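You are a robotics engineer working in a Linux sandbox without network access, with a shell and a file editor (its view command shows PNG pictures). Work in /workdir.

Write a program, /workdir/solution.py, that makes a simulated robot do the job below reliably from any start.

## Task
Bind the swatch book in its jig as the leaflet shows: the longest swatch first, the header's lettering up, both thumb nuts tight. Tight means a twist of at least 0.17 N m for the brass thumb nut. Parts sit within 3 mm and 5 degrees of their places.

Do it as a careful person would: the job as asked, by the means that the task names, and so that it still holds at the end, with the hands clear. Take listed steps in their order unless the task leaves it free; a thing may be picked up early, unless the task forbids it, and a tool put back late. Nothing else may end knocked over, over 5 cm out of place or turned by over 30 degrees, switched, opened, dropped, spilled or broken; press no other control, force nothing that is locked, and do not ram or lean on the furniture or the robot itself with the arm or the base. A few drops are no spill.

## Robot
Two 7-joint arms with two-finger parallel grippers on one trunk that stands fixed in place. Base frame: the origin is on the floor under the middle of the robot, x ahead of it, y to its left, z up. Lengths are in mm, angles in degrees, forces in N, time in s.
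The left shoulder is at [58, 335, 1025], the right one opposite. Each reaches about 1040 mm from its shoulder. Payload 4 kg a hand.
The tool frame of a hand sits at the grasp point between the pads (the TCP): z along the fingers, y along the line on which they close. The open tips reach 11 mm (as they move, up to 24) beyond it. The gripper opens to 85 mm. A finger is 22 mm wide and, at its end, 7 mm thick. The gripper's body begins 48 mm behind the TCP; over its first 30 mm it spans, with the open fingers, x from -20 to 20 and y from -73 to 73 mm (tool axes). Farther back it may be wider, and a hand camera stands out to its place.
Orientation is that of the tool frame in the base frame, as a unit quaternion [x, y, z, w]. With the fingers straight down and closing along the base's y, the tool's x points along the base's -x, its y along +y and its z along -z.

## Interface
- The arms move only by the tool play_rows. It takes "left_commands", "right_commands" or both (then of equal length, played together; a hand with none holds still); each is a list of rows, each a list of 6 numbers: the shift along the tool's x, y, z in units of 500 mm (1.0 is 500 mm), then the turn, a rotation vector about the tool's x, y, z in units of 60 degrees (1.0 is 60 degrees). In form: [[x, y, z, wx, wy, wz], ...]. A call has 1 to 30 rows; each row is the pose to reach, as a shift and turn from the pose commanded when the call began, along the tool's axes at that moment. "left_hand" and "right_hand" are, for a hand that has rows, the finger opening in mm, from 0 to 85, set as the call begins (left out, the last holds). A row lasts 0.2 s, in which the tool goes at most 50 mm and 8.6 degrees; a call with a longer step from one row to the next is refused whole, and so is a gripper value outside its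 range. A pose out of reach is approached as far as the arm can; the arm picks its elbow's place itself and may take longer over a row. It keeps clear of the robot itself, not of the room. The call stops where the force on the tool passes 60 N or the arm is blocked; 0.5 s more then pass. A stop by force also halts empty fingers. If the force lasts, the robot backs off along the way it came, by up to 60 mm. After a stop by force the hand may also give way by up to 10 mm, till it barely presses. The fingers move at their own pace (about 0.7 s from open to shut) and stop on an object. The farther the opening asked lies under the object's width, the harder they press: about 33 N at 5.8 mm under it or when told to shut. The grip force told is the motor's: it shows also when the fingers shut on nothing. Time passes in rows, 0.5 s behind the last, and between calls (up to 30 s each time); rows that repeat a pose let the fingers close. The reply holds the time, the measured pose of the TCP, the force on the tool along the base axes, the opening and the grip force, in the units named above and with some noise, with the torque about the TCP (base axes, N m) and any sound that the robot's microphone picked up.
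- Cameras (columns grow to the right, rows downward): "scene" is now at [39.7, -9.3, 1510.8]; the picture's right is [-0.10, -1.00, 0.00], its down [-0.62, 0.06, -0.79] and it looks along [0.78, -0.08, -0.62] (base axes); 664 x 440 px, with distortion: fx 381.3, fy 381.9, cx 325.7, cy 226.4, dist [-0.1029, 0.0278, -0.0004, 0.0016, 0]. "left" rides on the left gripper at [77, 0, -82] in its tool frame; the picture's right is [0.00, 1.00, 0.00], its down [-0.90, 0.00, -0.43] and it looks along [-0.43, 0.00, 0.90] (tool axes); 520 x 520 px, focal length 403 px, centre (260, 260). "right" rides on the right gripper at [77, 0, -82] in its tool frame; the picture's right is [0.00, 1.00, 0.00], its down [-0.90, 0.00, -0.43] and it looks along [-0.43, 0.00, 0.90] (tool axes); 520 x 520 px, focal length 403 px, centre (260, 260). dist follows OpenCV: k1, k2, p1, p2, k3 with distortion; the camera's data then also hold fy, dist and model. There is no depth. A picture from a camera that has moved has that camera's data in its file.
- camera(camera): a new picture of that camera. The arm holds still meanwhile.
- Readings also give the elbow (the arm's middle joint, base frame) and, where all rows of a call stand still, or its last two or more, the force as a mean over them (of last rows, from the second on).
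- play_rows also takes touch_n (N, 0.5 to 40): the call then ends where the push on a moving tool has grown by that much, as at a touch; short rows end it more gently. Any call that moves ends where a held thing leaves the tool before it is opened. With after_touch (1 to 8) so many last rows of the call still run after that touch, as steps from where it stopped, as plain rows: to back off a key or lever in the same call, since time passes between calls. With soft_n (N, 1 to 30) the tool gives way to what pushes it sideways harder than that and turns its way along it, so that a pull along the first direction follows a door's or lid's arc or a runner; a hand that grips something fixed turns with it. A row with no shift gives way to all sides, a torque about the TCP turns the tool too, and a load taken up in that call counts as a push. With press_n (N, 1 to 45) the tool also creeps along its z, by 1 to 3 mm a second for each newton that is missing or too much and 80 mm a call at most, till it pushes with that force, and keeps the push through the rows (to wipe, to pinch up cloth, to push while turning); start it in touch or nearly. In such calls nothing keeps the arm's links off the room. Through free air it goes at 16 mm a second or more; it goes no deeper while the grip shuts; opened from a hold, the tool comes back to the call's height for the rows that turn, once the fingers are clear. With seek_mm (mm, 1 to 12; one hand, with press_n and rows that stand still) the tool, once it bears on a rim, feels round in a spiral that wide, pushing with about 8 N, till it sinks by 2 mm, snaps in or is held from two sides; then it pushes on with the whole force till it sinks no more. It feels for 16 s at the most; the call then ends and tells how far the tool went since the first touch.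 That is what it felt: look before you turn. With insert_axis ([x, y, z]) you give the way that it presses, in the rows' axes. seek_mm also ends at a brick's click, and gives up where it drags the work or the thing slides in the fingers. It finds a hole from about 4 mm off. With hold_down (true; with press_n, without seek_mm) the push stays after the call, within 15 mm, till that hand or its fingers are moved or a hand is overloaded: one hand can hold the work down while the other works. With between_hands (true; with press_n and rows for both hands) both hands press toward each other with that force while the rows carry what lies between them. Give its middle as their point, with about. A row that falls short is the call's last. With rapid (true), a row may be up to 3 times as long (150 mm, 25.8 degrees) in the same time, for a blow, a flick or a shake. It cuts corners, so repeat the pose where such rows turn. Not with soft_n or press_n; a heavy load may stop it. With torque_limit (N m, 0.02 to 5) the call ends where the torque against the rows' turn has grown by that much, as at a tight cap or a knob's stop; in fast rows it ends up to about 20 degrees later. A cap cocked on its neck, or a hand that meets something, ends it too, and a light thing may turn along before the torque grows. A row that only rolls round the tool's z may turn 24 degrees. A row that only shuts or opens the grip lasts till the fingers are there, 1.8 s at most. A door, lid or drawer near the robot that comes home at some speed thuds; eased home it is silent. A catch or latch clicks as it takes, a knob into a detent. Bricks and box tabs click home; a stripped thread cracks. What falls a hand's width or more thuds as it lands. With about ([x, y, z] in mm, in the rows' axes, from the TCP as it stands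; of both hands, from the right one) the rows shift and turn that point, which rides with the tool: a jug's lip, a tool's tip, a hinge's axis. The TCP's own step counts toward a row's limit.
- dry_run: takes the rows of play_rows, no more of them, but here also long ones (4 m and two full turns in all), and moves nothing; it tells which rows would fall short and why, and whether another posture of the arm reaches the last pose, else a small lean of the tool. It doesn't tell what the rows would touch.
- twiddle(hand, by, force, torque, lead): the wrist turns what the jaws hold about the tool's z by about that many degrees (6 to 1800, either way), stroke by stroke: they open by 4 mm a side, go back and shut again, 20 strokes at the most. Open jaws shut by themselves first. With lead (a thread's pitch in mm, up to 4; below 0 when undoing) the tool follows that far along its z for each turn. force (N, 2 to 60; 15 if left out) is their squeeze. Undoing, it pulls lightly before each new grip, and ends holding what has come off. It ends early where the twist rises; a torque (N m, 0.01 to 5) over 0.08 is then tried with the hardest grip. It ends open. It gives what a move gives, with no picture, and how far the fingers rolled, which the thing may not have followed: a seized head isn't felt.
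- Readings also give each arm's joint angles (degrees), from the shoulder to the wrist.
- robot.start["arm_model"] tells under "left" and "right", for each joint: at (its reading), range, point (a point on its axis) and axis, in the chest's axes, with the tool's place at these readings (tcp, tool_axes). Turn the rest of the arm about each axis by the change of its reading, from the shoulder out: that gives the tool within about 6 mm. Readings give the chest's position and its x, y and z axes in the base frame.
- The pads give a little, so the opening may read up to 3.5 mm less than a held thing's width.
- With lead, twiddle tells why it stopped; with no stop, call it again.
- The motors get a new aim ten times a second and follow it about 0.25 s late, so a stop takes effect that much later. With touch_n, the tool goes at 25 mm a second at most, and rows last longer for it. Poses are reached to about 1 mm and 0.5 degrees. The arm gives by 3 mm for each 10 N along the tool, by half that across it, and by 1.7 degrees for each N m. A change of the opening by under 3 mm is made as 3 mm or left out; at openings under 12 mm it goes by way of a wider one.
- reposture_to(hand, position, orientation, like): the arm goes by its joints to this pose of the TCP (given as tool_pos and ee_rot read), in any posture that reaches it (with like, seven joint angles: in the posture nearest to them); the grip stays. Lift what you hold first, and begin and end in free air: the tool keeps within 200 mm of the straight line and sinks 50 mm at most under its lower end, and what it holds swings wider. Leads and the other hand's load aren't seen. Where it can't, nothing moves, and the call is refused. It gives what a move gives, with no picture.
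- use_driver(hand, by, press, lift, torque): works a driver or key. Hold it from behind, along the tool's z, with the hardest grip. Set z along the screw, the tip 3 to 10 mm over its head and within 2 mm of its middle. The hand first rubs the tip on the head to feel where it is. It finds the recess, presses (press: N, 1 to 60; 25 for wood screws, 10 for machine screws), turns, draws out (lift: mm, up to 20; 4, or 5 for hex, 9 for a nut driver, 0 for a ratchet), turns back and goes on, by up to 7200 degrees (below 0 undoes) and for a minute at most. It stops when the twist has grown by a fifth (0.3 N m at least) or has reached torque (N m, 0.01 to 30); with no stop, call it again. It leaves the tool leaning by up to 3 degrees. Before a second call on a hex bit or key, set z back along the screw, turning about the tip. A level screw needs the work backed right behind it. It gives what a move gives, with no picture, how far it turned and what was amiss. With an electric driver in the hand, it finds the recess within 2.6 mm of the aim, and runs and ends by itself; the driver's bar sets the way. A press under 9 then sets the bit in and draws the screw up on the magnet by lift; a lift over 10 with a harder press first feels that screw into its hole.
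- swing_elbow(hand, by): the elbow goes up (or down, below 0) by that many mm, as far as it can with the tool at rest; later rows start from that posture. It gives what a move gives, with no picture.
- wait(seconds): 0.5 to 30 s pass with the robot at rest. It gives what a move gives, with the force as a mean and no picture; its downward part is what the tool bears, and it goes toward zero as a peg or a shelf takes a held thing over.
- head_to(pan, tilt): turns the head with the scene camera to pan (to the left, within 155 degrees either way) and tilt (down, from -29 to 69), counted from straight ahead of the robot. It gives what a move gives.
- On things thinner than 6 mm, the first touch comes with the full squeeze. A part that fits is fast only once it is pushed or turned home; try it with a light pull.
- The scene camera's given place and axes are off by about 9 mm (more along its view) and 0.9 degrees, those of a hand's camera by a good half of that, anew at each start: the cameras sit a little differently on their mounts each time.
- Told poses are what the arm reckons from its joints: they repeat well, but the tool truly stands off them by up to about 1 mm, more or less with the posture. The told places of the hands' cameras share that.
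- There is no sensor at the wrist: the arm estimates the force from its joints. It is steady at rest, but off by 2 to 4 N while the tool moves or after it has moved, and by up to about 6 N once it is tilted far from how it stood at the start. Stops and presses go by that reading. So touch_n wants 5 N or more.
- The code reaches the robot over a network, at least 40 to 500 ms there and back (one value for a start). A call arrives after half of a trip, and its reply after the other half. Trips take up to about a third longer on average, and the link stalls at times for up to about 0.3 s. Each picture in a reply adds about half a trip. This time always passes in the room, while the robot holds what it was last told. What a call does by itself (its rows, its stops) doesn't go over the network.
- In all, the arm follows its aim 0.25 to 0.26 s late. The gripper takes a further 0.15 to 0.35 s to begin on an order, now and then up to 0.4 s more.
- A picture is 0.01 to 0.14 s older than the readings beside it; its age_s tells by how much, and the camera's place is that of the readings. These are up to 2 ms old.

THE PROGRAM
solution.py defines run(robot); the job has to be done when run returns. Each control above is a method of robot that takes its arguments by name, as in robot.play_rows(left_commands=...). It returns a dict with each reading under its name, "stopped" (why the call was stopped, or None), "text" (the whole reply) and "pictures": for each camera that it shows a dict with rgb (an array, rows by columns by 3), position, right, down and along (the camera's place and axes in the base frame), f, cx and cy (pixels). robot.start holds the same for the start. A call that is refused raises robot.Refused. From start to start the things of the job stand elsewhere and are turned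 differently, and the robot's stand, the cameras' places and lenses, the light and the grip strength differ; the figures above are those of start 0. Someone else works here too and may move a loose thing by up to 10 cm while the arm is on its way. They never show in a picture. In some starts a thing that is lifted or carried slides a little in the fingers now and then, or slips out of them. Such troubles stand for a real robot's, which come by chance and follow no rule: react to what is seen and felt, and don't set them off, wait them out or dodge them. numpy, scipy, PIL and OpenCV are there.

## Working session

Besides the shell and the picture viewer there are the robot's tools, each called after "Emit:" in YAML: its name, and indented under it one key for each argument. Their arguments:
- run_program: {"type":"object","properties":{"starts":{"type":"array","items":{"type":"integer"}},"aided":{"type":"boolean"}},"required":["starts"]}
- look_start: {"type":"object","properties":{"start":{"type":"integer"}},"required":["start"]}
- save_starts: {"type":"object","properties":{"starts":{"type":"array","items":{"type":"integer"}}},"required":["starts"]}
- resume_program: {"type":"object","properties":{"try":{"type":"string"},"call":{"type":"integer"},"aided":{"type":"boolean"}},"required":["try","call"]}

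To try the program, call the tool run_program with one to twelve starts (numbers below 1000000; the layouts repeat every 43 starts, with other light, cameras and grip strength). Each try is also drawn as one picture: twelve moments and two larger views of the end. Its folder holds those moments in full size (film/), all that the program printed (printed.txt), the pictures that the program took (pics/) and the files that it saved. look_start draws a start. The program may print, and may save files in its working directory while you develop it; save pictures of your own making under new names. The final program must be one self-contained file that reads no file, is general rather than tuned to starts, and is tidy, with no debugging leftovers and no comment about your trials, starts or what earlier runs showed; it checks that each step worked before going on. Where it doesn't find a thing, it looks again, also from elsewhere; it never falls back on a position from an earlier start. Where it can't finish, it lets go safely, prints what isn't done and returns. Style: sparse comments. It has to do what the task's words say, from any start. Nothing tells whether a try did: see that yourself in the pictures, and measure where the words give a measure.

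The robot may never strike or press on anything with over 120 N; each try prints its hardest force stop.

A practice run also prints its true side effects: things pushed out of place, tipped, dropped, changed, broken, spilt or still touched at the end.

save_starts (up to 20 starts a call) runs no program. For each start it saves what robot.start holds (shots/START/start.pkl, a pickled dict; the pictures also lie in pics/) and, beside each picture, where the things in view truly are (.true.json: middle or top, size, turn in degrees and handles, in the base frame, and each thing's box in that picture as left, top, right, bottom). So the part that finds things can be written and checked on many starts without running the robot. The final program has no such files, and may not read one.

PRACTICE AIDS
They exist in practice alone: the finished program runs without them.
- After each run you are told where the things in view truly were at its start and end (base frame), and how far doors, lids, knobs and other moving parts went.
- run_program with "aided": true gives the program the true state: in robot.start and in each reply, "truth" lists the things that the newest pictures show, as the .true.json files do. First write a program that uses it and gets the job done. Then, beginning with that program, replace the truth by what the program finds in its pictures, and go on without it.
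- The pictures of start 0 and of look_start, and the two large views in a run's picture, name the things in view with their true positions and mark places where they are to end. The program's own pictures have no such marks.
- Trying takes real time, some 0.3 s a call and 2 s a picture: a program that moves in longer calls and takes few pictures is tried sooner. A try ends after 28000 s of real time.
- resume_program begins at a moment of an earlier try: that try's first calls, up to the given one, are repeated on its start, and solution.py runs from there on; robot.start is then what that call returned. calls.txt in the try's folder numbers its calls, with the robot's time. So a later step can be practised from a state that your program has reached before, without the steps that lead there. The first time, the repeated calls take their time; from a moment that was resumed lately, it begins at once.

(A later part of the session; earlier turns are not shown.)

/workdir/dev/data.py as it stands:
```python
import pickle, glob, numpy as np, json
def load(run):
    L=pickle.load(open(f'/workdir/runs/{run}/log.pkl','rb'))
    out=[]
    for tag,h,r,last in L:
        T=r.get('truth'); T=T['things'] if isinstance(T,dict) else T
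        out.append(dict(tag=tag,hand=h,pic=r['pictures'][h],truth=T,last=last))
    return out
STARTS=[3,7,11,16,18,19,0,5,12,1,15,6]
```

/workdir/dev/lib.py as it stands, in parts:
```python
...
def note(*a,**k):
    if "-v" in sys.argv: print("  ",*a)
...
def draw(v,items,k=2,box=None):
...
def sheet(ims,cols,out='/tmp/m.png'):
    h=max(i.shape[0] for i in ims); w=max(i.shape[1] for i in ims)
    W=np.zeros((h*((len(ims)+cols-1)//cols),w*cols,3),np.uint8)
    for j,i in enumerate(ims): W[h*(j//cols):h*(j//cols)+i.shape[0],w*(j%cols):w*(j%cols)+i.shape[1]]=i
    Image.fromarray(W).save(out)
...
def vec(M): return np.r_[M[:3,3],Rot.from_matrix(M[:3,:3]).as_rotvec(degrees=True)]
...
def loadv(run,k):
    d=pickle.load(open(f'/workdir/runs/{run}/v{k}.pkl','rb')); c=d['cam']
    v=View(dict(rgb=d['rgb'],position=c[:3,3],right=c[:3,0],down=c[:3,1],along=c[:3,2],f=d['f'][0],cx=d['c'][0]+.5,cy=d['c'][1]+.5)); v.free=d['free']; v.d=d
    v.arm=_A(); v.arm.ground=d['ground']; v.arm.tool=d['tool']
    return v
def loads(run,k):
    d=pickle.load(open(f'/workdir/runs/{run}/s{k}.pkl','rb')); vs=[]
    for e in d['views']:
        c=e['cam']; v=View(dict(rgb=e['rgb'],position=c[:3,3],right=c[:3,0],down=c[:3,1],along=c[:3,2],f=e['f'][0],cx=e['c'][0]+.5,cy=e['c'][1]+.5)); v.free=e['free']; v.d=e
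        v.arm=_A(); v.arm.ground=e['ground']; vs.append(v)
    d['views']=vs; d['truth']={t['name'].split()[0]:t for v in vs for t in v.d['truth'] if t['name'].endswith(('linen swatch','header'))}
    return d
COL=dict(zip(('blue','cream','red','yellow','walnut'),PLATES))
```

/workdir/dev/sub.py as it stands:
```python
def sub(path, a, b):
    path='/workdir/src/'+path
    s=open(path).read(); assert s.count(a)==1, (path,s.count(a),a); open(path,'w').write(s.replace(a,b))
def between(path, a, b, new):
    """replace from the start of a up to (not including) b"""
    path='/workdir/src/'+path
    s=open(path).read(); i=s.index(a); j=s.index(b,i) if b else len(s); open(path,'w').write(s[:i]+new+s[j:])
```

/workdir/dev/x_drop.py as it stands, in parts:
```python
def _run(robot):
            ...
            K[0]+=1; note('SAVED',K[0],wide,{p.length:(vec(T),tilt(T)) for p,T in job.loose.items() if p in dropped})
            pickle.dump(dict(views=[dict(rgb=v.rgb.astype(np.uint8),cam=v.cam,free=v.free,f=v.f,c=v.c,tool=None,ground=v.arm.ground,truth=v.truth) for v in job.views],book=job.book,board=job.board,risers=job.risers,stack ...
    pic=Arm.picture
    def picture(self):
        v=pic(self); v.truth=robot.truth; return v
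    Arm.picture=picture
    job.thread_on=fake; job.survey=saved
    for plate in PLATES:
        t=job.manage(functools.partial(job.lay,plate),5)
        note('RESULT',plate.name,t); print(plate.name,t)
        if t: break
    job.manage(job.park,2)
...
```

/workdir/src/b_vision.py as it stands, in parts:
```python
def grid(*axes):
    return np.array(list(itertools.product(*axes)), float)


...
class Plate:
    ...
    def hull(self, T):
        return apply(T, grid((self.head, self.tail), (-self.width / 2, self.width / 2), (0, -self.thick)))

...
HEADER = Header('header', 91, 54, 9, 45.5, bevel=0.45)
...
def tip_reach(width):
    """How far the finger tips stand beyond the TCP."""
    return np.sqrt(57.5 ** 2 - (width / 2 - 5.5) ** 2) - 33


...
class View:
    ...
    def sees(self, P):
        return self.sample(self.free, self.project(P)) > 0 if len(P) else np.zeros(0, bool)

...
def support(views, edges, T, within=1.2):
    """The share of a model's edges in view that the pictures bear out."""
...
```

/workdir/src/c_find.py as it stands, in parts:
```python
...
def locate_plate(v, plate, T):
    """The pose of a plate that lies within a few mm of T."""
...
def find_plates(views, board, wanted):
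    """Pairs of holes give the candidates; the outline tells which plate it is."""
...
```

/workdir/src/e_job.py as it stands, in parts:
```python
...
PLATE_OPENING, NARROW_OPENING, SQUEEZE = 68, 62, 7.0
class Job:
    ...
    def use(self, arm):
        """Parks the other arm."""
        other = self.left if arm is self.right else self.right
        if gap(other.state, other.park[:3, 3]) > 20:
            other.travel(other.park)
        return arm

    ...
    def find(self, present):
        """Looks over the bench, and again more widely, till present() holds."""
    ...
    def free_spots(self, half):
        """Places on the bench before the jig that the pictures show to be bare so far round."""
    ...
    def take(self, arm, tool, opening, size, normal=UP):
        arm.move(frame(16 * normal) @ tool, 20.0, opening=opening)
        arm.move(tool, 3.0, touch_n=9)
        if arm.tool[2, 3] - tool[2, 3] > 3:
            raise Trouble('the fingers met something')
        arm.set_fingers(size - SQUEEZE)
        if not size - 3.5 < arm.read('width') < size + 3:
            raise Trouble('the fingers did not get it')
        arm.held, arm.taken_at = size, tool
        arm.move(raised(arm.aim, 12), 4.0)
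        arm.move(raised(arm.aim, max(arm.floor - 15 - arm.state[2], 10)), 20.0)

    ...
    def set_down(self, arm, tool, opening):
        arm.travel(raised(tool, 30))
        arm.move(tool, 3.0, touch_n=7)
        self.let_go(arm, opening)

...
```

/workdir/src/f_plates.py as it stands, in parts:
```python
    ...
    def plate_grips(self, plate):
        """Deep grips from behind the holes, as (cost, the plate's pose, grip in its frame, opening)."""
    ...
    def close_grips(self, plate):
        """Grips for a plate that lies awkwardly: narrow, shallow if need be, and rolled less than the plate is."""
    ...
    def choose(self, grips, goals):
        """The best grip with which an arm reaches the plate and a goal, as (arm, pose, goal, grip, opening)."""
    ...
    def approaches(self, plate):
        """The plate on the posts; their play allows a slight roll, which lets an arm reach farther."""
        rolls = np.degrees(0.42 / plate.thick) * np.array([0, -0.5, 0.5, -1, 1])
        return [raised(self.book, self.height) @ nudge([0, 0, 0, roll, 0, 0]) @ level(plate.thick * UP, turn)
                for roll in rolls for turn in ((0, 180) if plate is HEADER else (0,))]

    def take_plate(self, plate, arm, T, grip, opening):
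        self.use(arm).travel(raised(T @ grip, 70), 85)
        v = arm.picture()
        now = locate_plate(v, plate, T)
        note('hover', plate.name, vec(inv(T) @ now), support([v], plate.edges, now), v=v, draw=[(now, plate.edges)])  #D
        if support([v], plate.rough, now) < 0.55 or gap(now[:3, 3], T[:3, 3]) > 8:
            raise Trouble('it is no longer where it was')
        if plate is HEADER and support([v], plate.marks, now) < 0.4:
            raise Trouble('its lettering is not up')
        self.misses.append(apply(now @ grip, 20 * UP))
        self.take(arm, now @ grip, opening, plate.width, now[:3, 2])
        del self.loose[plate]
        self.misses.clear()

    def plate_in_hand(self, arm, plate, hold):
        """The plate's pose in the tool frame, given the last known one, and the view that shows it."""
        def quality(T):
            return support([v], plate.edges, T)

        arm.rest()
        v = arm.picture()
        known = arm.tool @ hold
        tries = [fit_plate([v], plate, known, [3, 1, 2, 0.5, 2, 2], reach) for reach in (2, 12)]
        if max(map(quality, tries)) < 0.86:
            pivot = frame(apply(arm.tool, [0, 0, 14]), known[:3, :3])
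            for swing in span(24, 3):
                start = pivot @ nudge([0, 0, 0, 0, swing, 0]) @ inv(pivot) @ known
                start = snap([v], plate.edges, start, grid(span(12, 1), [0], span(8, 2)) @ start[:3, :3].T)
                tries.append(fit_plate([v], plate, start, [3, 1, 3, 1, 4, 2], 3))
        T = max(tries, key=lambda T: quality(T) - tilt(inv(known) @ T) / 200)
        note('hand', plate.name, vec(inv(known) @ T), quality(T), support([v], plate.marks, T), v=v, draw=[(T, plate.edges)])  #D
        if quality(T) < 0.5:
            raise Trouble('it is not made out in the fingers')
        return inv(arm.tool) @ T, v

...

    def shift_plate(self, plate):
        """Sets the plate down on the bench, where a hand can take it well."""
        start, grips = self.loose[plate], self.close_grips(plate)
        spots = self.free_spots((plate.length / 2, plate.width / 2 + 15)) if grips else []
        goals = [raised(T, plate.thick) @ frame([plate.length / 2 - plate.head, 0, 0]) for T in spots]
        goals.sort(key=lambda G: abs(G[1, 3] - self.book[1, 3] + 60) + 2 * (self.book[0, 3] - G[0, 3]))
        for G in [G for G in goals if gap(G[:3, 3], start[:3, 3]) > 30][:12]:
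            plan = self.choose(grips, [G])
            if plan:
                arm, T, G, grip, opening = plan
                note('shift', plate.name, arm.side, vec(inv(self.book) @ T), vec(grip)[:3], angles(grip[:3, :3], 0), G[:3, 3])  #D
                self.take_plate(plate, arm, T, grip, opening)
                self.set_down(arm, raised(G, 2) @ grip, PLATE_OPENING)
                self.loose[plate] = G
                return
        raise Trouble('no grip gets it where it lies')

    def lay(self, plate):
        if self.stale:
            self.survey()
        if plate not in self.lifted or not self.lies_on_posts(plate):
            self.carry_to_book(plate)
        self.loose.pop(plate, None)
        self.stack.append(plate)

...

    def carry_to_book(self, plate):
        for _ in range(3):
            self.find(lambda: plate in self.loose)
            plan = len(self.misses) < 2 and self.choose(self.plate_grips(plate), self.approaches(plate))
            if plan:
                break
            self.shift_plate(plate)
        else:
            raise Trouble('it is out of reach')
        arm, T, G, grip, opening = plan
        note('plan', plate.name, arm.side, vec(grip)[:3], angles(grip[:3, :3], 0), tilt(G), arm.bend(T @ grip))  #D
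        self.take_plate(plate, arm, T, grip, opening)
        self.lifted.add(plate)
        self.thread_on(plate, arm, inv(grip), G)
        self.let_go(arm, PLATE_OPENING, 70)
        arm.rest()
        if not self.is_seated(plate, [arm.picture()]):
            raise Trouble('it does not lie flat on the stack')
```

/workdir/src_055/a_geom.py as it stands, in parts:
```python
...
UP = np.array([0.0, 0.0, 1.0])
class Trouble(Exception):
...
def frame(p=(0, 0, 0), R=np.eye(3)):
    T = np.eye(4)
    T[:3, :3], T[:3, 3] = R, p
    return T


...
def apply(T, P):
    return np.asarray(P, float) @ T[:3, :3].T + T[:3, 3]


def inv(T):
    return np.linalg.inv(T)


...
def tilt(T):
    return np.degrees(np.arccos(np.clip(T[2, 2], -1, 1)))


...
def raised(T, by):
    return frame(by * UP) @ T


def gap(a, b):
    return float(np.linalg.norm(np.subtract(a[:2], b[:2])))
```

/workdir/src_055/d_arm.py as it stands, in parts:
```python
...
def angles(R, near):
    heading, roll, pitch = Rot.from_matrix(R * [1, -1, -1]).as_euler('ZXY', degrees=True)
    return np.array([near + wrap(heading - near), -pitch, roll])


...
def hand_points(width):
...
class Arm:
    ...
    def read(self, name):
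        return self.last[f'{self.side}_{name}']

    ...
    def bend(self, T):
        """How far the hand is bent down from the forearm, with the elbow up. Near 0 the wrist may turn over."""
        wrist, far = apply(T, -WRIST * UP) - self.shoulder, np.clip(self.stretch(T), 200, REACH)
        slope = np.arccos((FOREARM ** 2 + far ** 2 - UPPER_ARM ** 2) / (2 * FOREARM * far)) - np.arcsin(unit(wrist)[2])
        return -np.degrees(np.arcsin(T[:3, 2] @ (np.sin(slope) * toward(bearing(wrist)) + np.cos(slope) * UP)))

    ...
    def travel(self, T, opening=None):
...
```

```bash
cd /workdir/dev && cat > t42.py <<'EOF'
from lib import *
ims=[]
d=loads('056_start865',4); p=COL['blue']; t=d['truth']['blue']
L=find_plates(d['views'],d['board'],[p]); print(t,vec(L[p]))
c=apply(L[p],[p.head-p.length/2,0,0])
for v in sorted(d['views'],key=lambda v: -v.sees(apply(L[p],p.rim[:,:3])).mean())[:3]:
    print(v.sees(apply(L[p],p.rim[:,:3])).mean(), support([v],p.edges,L[p]))
    ims.append(draw(v,[(L[p],p.edges,(0,255,0))],1))
for k in (3,4,5):
    v=loadv('056_start865',k); T=v.d['items'][0][0]; t=[t for t in v.d['truth'] if 'blue' in t['name']][0]
    print(t['centre'],t['tilt'],t['foot_top_z'],apply(T,[p.head-p.length/2,0,-3]),tilt(T),p.hull(T)[:,2].min(),p.hull(T)[:,2].max())
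    ims.append(draw(v,[(T,p.edges,(0,255,0))],1))
sheet(ims,3)
EOF
python t42.py; sed -n 86,93p ../runs/056_start865/calls.txt | cut -c1-250
```

```text
{'name': 'blue linen swatch', 'centre': [505.0, -119.0, 743.0], 'size': [225.0, 54.0, 6.0], 'yaw': -90.0, 'tilt': 0, 'foot_top_z': [740.0, 746.0]} [506.88 -53.48 752.04   0.     0.    89.5 ]
0.8414634146341463 0.926829268292683
0.5914634146341463 0.4778761061946903
0.18292682926829268 0.0
[734.0, -83.0, 761.0] 12 [752.0, 770.0] [733.96 -82.79 760.85] 12.486941224895034 751.4037932832186 770.2941788236035
[734.0, -83.0, 761.0] 12 [752.0, 770.0] [733.61 -82.9  760.89] 12.675020971454002 751.7550502175299 770.0190183366352
[737.0, -83.0, 761.0] 13 [752.0, 771.0] [736.71 -82.25 761.8 ] 13.254363761723933 752.2552312943009 771.342481412263
86 168.3 s play_rows
87 171.1 s play_rows
88 171.3 s camera
89 172.8 s play_rows
90 174.8 s play_rows
91 176.1 s play_rows
92 177.3 s wait
93 178.6 s wait
```

View /tmp/m.png

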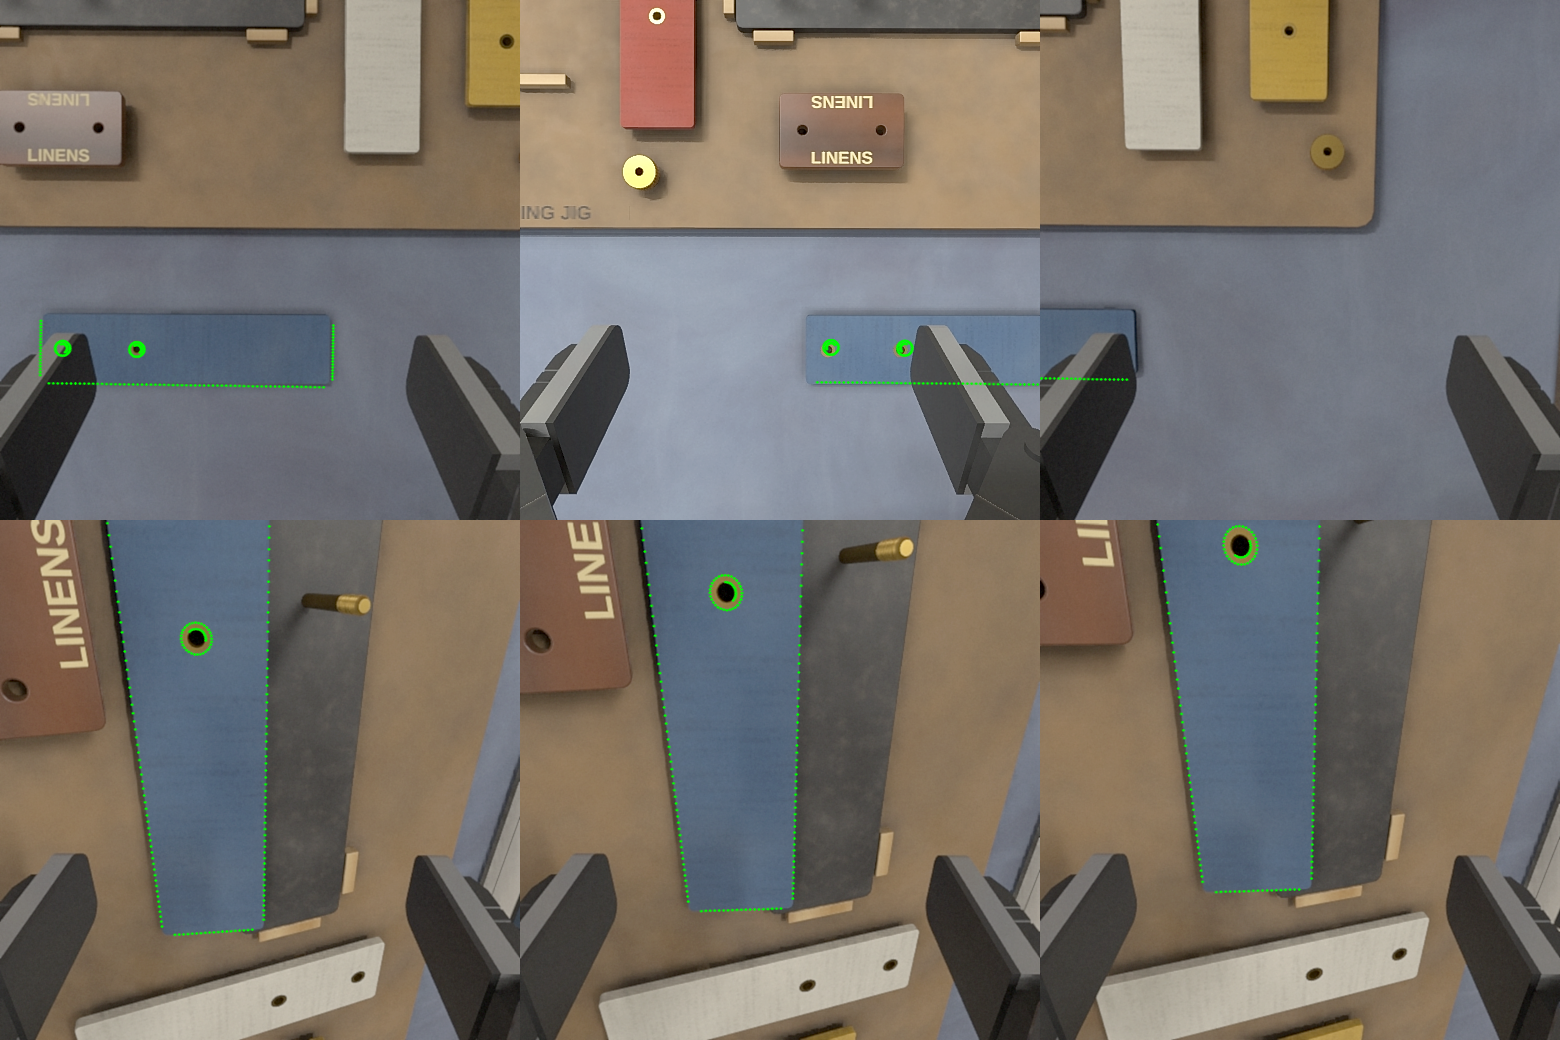

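```bash
cd /workdir/dev && python - <<'EOF'
from sub import *
between('f_plates.py','    def take_plate','    def plate_in_hand','''    def bench_plan(self, plate):
        """A grip and a bare place of the bench, from where a hand can take the plate well."""
        start, grips = self.loose[plate], self.close_grips(plate)
        spots = self.free_spots((plate.length / 2, plate.width / 2 + 15)) if grips else []
        goals = [raised(T, plate.thick) @ frame([plate.length / 2 - plate.head, 0, 0]) for T in spots]
        goals.sort(key=lambda G: abs(G[1, 3] - self.book[1, 3] + 60) + 2 * (self.book[0, 3] - G[0, 3]))
        for G in [G for G in goals if gap(G[:3, 3], start[:3, 3]) > 30][:12]:
            plan = self.choose(grips, [G])
            if plan:
                return plan
        raise Trouble('no grip gets it where it lies')

    def take_plate(self, plate):
        """Takes the plate after a close look; gives the arm, the grip and the goal, on the posts or on the bench."""
        self.find(lambda: plate in self.loose)
        for _ in range(2):
            plan = len(self.misses) < 2 and self.choose(self.plate_grips(plate), self.approaches(plate))
            arm, T, G, grip, opening = plan or self.bench_plan(plate)
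            note('plan' if plan else 'shift', plate.name, arm.side, vec(grip)[:3], angles(grip[:3, :3], 0), tilt(G), arm.bend(T @ grip), vec(inv(self.book) @ T))  #D
            self.use(arm).travel(raised(T @ grip, 70), 85)
            v = arm.picture()
            now = self.loose[plate] = locate_plate(v, plate, T)
            note('hover', plate.name, vec(inv(T) @ now), support([v], plate.edges, now), v=v, draw=[(now, plate.edges)])  #D
            if support([v], plate.rough, now) < 0.55 or gap(now[:3, 3], T[:3, 3]) > 8:
                raise Trouble('it is no longer where it was')
            if plate is HEADER and support([v], plate.marks, now) < 0.4:
                raise Trouble('its lettering is not up')
            if abs(apply((now - T) @ grip, hand_points(opening)[:, :3])[:, 2]).min() < 0:
                break
        self.misses.append(apply(now @ grip, 20 * UP))
        self.take(arm, now @ grip, opening, plate.width, now[:3, 2])
        del self.loose[plate]
        self.misses.clear()
        return arm, grip, G

''')
sub('f_plates.py','''            if abs(apply((now - T) @ grip, hand_points(opening)[:, :3])[:, 2]).min() < 0:
                break
''','''            tips = apply(grip, grid([0], (-opening / 2, opening / 2), [tip_reach(opening)]))
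            if abs(apply(now, tips) - apply(T, tips))[:, 2].max() < 1.5:
                break
''')
between('f_plates.py','    def shift_plate','    def lay(','')
between('f_plates.py','    def carry_to_book','        self.lifted.add','''    def carry_to_book(self, plate):
        for _ in range(3):
            arm, grip, G = self.take_plate(plate)
            if gap(G[:3, 3], self.book[:3, 3]) < 5:
                break
            self.set_down(arm, raised(G, 2) @ grip, PLATE_OPENING)
            self.loose[plate] = G
        else:
            raise Trouble('it is out of reach')
''')
sub('e_job.py','''            raise Trouble('the fingers did not get it')''','''            note('width', arm.read('width'))  #D
            raise Trouble('the fingers did not get it')''')
EOF
cd .. && sed -n '/def choose/,$p' src/f_plates.py | grep -v '#D$' | sed -n '1,70p'; sed -n '/def lay/,$p' src/f_plates.py; awk 'length>120' src/*.py | grep -v '#D$'; sed -i 's/job.lay,plate),5)/job.lay,plate),7)/' dev/x_drop.py; dev/build.sh dev/x_drop.py
```

```text
    def choose(self, grips, goals):
        """The best grip with which an arm reaches the plate and a goal, as (arm, pose, goal, grip, opening)."""
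        plans = []
        for (cost, T, grip, opening), arm in itertools.product(grips, self.arms):
            if arm.reaches(T @ grip):
                cost += arm.strain(T @ grip) + 5 * sum(gap(p, apply(T @ grip, 20 * UP)) < 12 for p in self.misses)
                for G in goals:
                    if arm.reaches(G @ grip):
                        effort = arm.strain(G @ grip) + tilt(G) / 4 - 4 * G[:3, 0] @ T[:3, 0]
                        plans.append((cost + effort, arm, T, G, grip, opening))
        return self.first_feasible(plans, lambda plan: [pose @ plan[4] for pose in plan[2:4]])

    def seat(self, plate):
        return raised(self.book, self.height + plate.thick)

    def approaches(self, plate):
        """The plate on the posts; their play allows a slight roll, which lets an arm reach farther."""
        rolls = np.degrees(0.42 / plate.thick) * np.array([0, -0.5, 0.5, -1, 1])
        return [raised(self.book, self.height) @ nudge([0, 0, 0, roll, 0, 0]) @ level(plate.thick * UP, turn)
                for roll in rolls for turn in ((0, 180) if plate is HEADER else (0,))]

    def bench_plan(self, plate):
        """A grip and a bare place of the bench, from where a hand can take the plate well."""
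        start, grips = self.loose[plate], self.close_grips(plate)
        spots = self.free_spots((plate.length / 2, plate.width / 2 + 15)) if grips else []
        goals = [raised(T, plate.thick) @ frame([plate.length / 2 - plate.head, 0, 0]) for T in spots]
        goals.sort(key=lambda G: abs(G[1, 3] - self.book[1, 3] + 60) + 2 * (self.book[0, 3] - G[0, 3]))
        for G in [G for G in goals if gap(G[:3, 3], start[:3, 3]) > 30][:12]:
            plan = self.choose(grips, [G])
            if plan:
                return plan
        raise Trouble('no grip gets it where it lies')

    def take_plate(self, plate):
        """Takes the plate after a close look; gives the arm, the grip and the goal, on the posts or on the bench."""
        self.find(lambda: plate in self.loose)
        for _ in range(2):
            plan = len(self.misses) < 2 and self.choose(self.plate_grips(plate), self.approaches(plate))
            arm, T, G, grip, opening = plan or self.bench_plan(plate)
            self.use(arm).travel(raised(T @ grip, 70), 85)
            v = arm.picture()
            now = self.loose[plate] = locate_plate(v, plate, T)
            if support([v], plate.rough, now) < 0.55 or gap(now[:3, 3], T[:3, 3]) > 8:
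                raise Trouble('it is no longer where it was')
            if plate is HEADER and support([v], plate.marks, now) < 0.4:
                raise Trouble('its lettering is not up')
            tips = apply(grip, grid([0], (-opening / 2, opening / 2), [tip_reach(opening)]))
            if abs(apply(now, tips) - apply(T, tips))[:, 2].max() < 1.5:
                break
        self.misses.append(apply(now @ grip, 20 * UP))
        self.take(arm, now @ grip, opening, plate.width, now[:3, 2])
        del self.loose[plate]
        self.misses.clear()
        return arm, grip, G

    def plate_in_hand(self, arm, plate, hold):
        """The plate's pose in the tool frame, given the last known one, and the view that shows it."""
        def quality(T):
            return support([v], plate.edges, T)

        arm.rest()
        v = arm.picture()
        known = arm.tool @ hold
        tries = [fit_plate([v], plate, known, [3, 1, 2, 0.5, 2, 2], reach) for reach in (2, 12)]
        if max(map(quality, tries)) < 0.86:
            pivot = frame(apply(arm.tool, [0, 0, 14]), known[:3, :3])
            for swing in span(24, 3):
                start = pivot @ nudge([0, 0, 0, 0, swing, 0]) @ inv(pivot) @ known
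                start = snap([v], plate.edges, start, grid(span(12, 1), [0], span(8, 2)) @ start[:3, :3].T)
                tries.append(fit_plate([v], plate, start, [3, 1, 3, 1, 4, 2], 3))
    def lay(self, plate):
        if self.stale:
            self.survey()
        if plate not in self.lifted or not self.lies_on_posts(plate):
            self.carry_to_book(plate)
        self.loose.pop(plate, None)
        self.stack.append(plate)

    def lies_on_posts(self, plate):
        """For a plate that has left the fingers: whether it is in its place, if need be after a push."""
        if plate in self.loose and gap(self.loose[plate][:3, 3], self.book[:3, 3]) > 4:
            return False
        self.inspect_book()
        for push in (False, True):
            if push:
                self.press_home(plate)
            views = self.look(apply(self.book, [(plate.head + plate.tail) / 2, 0, self.height]), 240)
            if views and self.is_seated(plate, views) and contrast(views, self.seat(plate), plate.sides[2]) > 0.05:
                return True
        return False

    def carry_to_book(self, plate):
        for _ in range(3):
            arm, grip, G = self.take_plate(plate)
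            if gap(G[:3, 3], self.book[:3, 3]) < 5:
                break
            self.set_down(arm, raised(G, 2) @ grip, PLATE_OPENING)
            self.loose[plate] = G
        else:
            raise Trouble('it is out of reach')
        self.lifted.add(plate)
        self.thread_on(plate, arm, inv(grip), G)
        self.let_go(arm, PLATE_OPENING, 70)
        arm.rest()
        if not self.is_seated(plate, [arm.picture()]):
            raise Trouble('it does not lie flat on the stack')

1805 solution.py
```

Emit:
run_program:
  starts: [860,865,866,867,868,870,871,872]
  aided: true

```text
start 860: the program ran to its end; ended at 823 s after 537 calls; force stops 0; side effects: none; picture: runs/057_start860/film.png
truly, at the start (base frame, mm): blue linen swatch middle [750.0, 245.0, 763.0], turned -180.0 degrees; cream linen swatch middle [750.0, -215.0, 763.0], turned -180.0 degrees; red linen swatch middle [750.0, 155.0, 763.0], turned -180.0 degrees; yellow linen swatch middle [750.0, -305.0, 763.0], turned -180.0 degrees; walnut header middle [670.0, 20.0, 764.0], turned -90.0 degrees; brass thumb nut middle [649.0, -123.0, 759.0], turned -144.0 degrees; brass thumb nut middle [604.0, -182.0, 759.0], turned 3.0 degrees
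truly, at the end (base frame, mm): blue linen swatch middle [778.0, -20.0, 763.0], turned -90.0 degrees; cream linen swatch middle [778.0, -2.0, 769.0], turned -90.0 degrees; red linen swatch middle [778.0, 15.0, 775.0], turned -90.0 degrees; yellow linen swatch middle [778.0, 32.0, 781.0], turned -90.0 degrees; walnut header middle [778.0, 48.0, 788.0], turned -90.0 degrees; brass thumb nut middle [649.0, -123.0, 759.0], turned -144.0 degrees; brass thumb nut middle [604.0, -182.0, 759.0], turned 3.0 degrees
truly, parts that move: yellow air stapler magazine slide slides from 0 (shut) to 110 (open) mm: 0 at the start, 0 to 0 on the way, 0 at the end; yellow air stapler trigger turns from 0 (shut) to 14 (open) degrees: -0 at the start, -0 to -0 on the way, -0 at the end
225 mm swatch None
190 mm swatch None
155 mm swatch None
120 mm swatch None
header None

start 865: the program ran to its end; ended at 544 s after 272 calls; force stops 0; side effects: none; picture: runs/057_start865/film.png
truly, at the start (base frame, mm): blue linen swatch middle [750.0, 195.0, 763.0], turned 180.0 degrees; cream linen swatch middle [750.0, -265.0, 763.0], turned 180.0 degrees; red linen swatch middle [750.0, 105.0, 763.0], turned 180.0 degrees; yellow linen swatch middle [750.0, -355.0, 763.0], turned 180.0 degrees; walnut header middle [670.0, -30.0, 764.0], turned -90.0 degrees; brass thumb nut middle [640.0, 118.0, 759.0], turned 127.0 degrees; brass thumb nut middle [654.0, -383.0, 759.0], turned 8.0 degrees; binding jig middle [750.0, -80.0, 750.0], turned -90.0 degrees; swatch book back middle [780.0, -80.0, 778.0], turned -90.0 degrees
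truly, at the end (base frame, mm): blue linen swatch middle [734.0, -93.0, 761.0], turned -92.0 degrees; cream linen swatch middle [750.0, -265.0, 763.0], turned 180.0 degrees; red linen swatch middle [750.0, 105.0, 763.0], turned 180.0 degrees; yellow linen swatch middle [750.0, -355.0, 763.0], turned 180.0 degrees; walnut header middle [670.0, -30.0, 764.0], turned -90.0 degrees; brass thumb nut middle [640.0, 118.0, 759.0], turned 127.0 degrees; brass thumb nut middle [654.0, -383.0, 759.0], turned 8.0 degrees
225 mm swatch no grip gets it where it lies

start 866: the program ran to its end; ended at 531 s after 275 calls; force stops 0; side effects: none; picture: runs/057_start866/film.png
truly, at the start (base frame, mm): blue linen swatch middle [650.0, 295.0, 763.0], turned -180.0 degrees; cream linen swatch middle [650.0, -165.0, 763.0], turned -180.0 degrees; red linen swatch middle [650.0, 205.0, 763.0], turned -180.0 degrees; yellow linen swatch middle [650.0, -255.0, 763.0], turned -180.0 degrees; walnut header middle [570.0, 70.0, 764.0], turned -90.0 degrees; brass thumb nut middle [524.0, -188.0, 759.0], turned -33.0 degrees; brass thumb nut middle [547.0, -235.0, 759.0], turned 32.0 degrees; binding jig middle [650.0, 20.0, 750.0], turned -90.0 degrees; swatch book back middle [680.0, 20.0, 778.0], turned -90.0 degrees
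truly, at the end (base frame, mm): blue linen swatch middle [466.0, 78.0, 750.0], turned -101.0 degrees; cream linen swatch middle [650.0, -165.0, 763.0], turned 180.0 degrees; red linen swatch middle [650.0, 206.0, 763.0], turned 179.0 degrees; yellow linen swatch middle [650.0, -255.0, 763.0], turned 180.0 degrees; walnut header middle [570.0, 70.0, 764.0], turned -90.0 degrees; brass thumb nut middle [524.0, -188.0, 759.0], turned -33.0 degrees; brass thumb nut middle [547.0, -235.0, 759.0], turned 32.0 degrees; seat foam middle [830.0, 700.0, 772.0]; bare seat pad middle [830.0, 700.0, 747.0], turned -94.0 degrees
225 mm swatch the fingers did not get it

start 867: the program ran to its end; ended at 903 s after 568 calls; force stops 0; side effects: none; picture: runs/057_start867/film.png
truly, at the start (base frame, mm): blue linen swatch middle [700.0, 145.0, 763.0], turned -180.0 degrees; cream linen swatch middle [700.0, -315.0, 763.0], turned -180.0 degrees; red linen swatch middle [700.0, 55.0, 763.0], turned -180.0 degrees; yellow linen swatch middle [700.0, -405.0, 763.0], turned -180.0 degrees; walnut header middle [620.0, -80.0, 764.0], turned -90.0 degrees; brass thumb nut middle [695.0, -467.0, 759.0], turned -2.0 degrees; brass thumb nut middle [540.0, -188.0, 751.0], turned 75.0 degrees; binding jig middle [700.0, -130.0, 750.0], turned -90.0 degrees; swatch book back middle [730.0, -130.0, 778.0], turned -90.0 degrees
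truly, at the end (base frame, mm): blue linen swatch middle [730.0, -121.0, 763.0], turned -90.0 degrees; cream linen swatch middle [730.0, -103.0, 769.0], turned -89.0 degrees; red linen swatch middle [730.0, -85.0, 775.0], turned -90.0 degrees; yellow linen swatch middle [730.0, -68.0, 781.0], turned -89.0 degrees; walnut header middle [729.0, -54.0, 788.0], turned 90.0 degrees; brass thumb nut middle [695.0, -467.0, 759.0], turned -2.0 degrees; brass thumb nut middle [540.0, -188.0, 751.0], turned 74.0 degrees
225 mm swatch None
190 mm swatch None
155 mm swatch None
120 mm swatch None
header None

start 868: the program ran to its end; ended at 1454 s after 810 calls; force stops 0; side effects: none; picture: runs/057_start868/film.png
truly, at the start (base frame, mm): blue linen swatch middle [750.0, 295.0, 763.0], turned 180.0 degrees; cream linen swatch middle [750.0, -165.0, 763.0], turned 180.0 degrees; red linen swatch middle [750.0, 205.0, 763.0], turned 180.0 degrees; yellow linen swatch middle [750.0, -255.0, 763.0], turned 180.0 degrees; walnut header middle [670.0, 70.0, 764.0], turned -90.0 degrees; brass thumb nut middle [782.0, -314.0, 759.0], turned 3.0 degrees; brass thumb nut middle [659.0, -38.0, 759.0], turned 38.0 degrees
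truly, at the end (base frame, mm): blue linen swatch middle [782.0, 28.0, 763.0], turned -90.0 degrees; cream linen swatch middle [782.0, 46.0, 769.0], turned -90.0 degrees; red linen swatch middle [782.0, 64.0, 775.0], turned -89.0 degrees; yellow linen swatch middle [738.0, 35.0, 770.0], turned -89.0 degrees; walnut header middle [670.0, 70.0, 764.0], turned -90.0 degrees; brass thumb nut middle [782.0, -314.0, 759.0], turned 3.0 degrees; brass thumb nut middle [659.0, -38.0, 759.0], turned 38.0 degrees
225 mm swatch None
190 mm swatch None
155 mm swatch None
120 mm swatch the fingers did not get it

start 870: the program ran to its end; ended at 862 s after 506 calls; force stops 0; side effects: none; picture: runs/057_start870/film.png
truly, at the start (base frame, mm): blue linen swatch middle [700.0, 245.0, 763.0], turned 180.0 degrees; cream linen swatch middle [700.0, -215.0, 763.0], turned 180.0 degrees; red linen swatch middle [700.0, 155.0, 763.0], turned 180.0 degrees; yellow linen swatch middle [700.0, -305.0, 763.0], turned 180.0 degrees; walnut header middle [620.0, 20.0, 764.0], turned -90.0 degrees; brass thumb nut middle [670.0, -119.0, 759.0], turned 81.0 degrees; brass thumb nut middle [558.0, -29.0, 759.0], turned 2.0 degrees; binding jig middle [700.0, -30.0, 750.0], turned -90.0 degrees; swatch book back middle [730.0, -30.0, 778.0], turned -90.0 degrees
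truly, at the end (base frame, mm): blue linen swatch middle [731.0, -21.0, 763.0], turned -90.0 degrees; cream linen swatch middle [731.0, -3.0, 769.0], turned -89.0 degrees; red linen swatch middle [730.0, 14.0, 775.0], turned -90.0 degrees; yellow linen swatch middle [730.0, 31.0, 781.0], turned -90.0 degrees; walnut header middle [731.0, 46.0, 788.0], turned -90.0 degrees; brass thumb nut middle [670.0, -120.0, 759.0], turned 82.0 degrees; brass thumb nut middle [558.0, -29.0, 759.0], turned 2.0 degrees
225 mm swatch None
190 mm swatch None
155 mm swatch None
120 mm swatch None
header None

start 871: the program ran to its end; ended at 674 s after 376 calls; force stops 0; side effects: none; picture: runs/057_start871/film.png
truly, at the start (base frame, mm): blue linen swatch middle [650.0, 145.0, 763.0], turned 180.0 degrees; cream linen swatch middle [650.0, -315.0, 763.0], turned 180.0 degrees; red linen swatch middle [650.0, 55.0, 763.0], turned 180.0 degrees; yellow linen swatch middle [650.0, -405.0, 763.0], turned 180.0 degrees; walnut header middle [570.0, -80.0, 764.0], turned -90.0 degrees; brass thumb nut middle [516.0, 41.0, 759.0], turned 137.0 degrees; brass thumb nut middle [488.0, -73.0, 749.0], turned -53.0 degrees; binding jig middle [650.0, -130.0, 750.0], turned -90.0 degrees; swatch book back middle [680.0, -130.0, 778.0], turned -90.0 degrees; pliers middle [873.0, 250.0, 748.0], turned 2.0 degrees; tape measure middle [898.0, 134.0, 773.0], turned -88.0 degrees
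truly, at the end (base frame, mm): blue linen swatch middle [683.0, -118.0, 816.0], turned -89.0 degrees; cream linen swatch middle [650.0, -315.0, 763.0], turned 180.0 degrees; red linen swatch middle [650.0, 55.0, 763.0], turned -180.0 degrees; yellow linen swatch middle [650.0, -405.0, 763.0], turned 180.0 degrees; walnut header middle [570.0, -80.0, 764.0], turned -90.0 degrees; brass thumb nut middle [516.0, 41.0, 759.0], turned 137.0 degrees; brass thumb nut middle [488.0, -73.0, 749.0], turned -52.0 degrees; blue-striped screwdriver middle [602.0, 876.0, 755.0], turned 25.0 degrees; seat foam middle [830.0, 550.0, 772.0]; bare seat pad middle [830.0, 550.0, 747.0], turned -94.0 degrees
truly, parts that move: yellow air stapler magazine slide slides from 0 (shut) to 110 (open) mm: 0 at the start, 0 to 0 on the way, 0 at the end
225 mm swatch the posts were not made out

start 872: the program ran to its end; ended at 587 s after 335 calls; force stops 0; side effects: none; picture: runs/057_start872/film.png
truly, at the start (base frame, mm): blue linen swatch middle [650.0, 95.0, 763.0], turned -180.0 degrees; cream linen swatch middle [650.0, -365.0, 763.0], turned -180.0 degrees; red linen swatch middle [650.0, 5.0, 763.0], turned -180.0 degrees; yellow linen swatch middle [650.0, -455.0, 763.0], turned -180.0 degrees; walnut header middle [570.0, -130.0, 764.0], turned -90.0 degrees; brass thumb nut middle [522.0, -206.0, 759.0], turned -172.0 degrees; brass thumb nut middle [522.0, -402.0, 759.0], turned -175.0 degrees; binding jig middle [650.0, -180.0, 750.0], turned -90.0 degrees; swatch book back middle [680.0, -180.0, 778.0], turned -90.0 degrees
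truly, at the end (base frame, mm): blue linen swatch middle [683.0, -170.0, 763.0], turned -88.0 degrees; cream linen swatch middle [629.0, -175.0, 760.0], turned -88.0 degrees; red linen swatch middle [650.0, 5.0, 763.0], turned -179.0 degrees; yellow linen swatch middle [650.0, -455.0, 763.0], turned -180.0 degrees; walnut header middle [570.0, -130.0, 764.0], turned -90.0 degrees; brass thumb nut middle [522.0, -206.0, 759.0], turned -172.0 degrees; brass thumb nut middle [522.0, -402.0, 759.0], turned -175.0 degrees; loose thread middle [517.0, 524.0, 741.0]; seat foam middle [830.0, 500.0, 772.0]; bare seat pad middle [830.0, 500.0, 747.0], turned -94.0 degrees
225 mm swatch None
190 mm swatch the fingers did not get it
```

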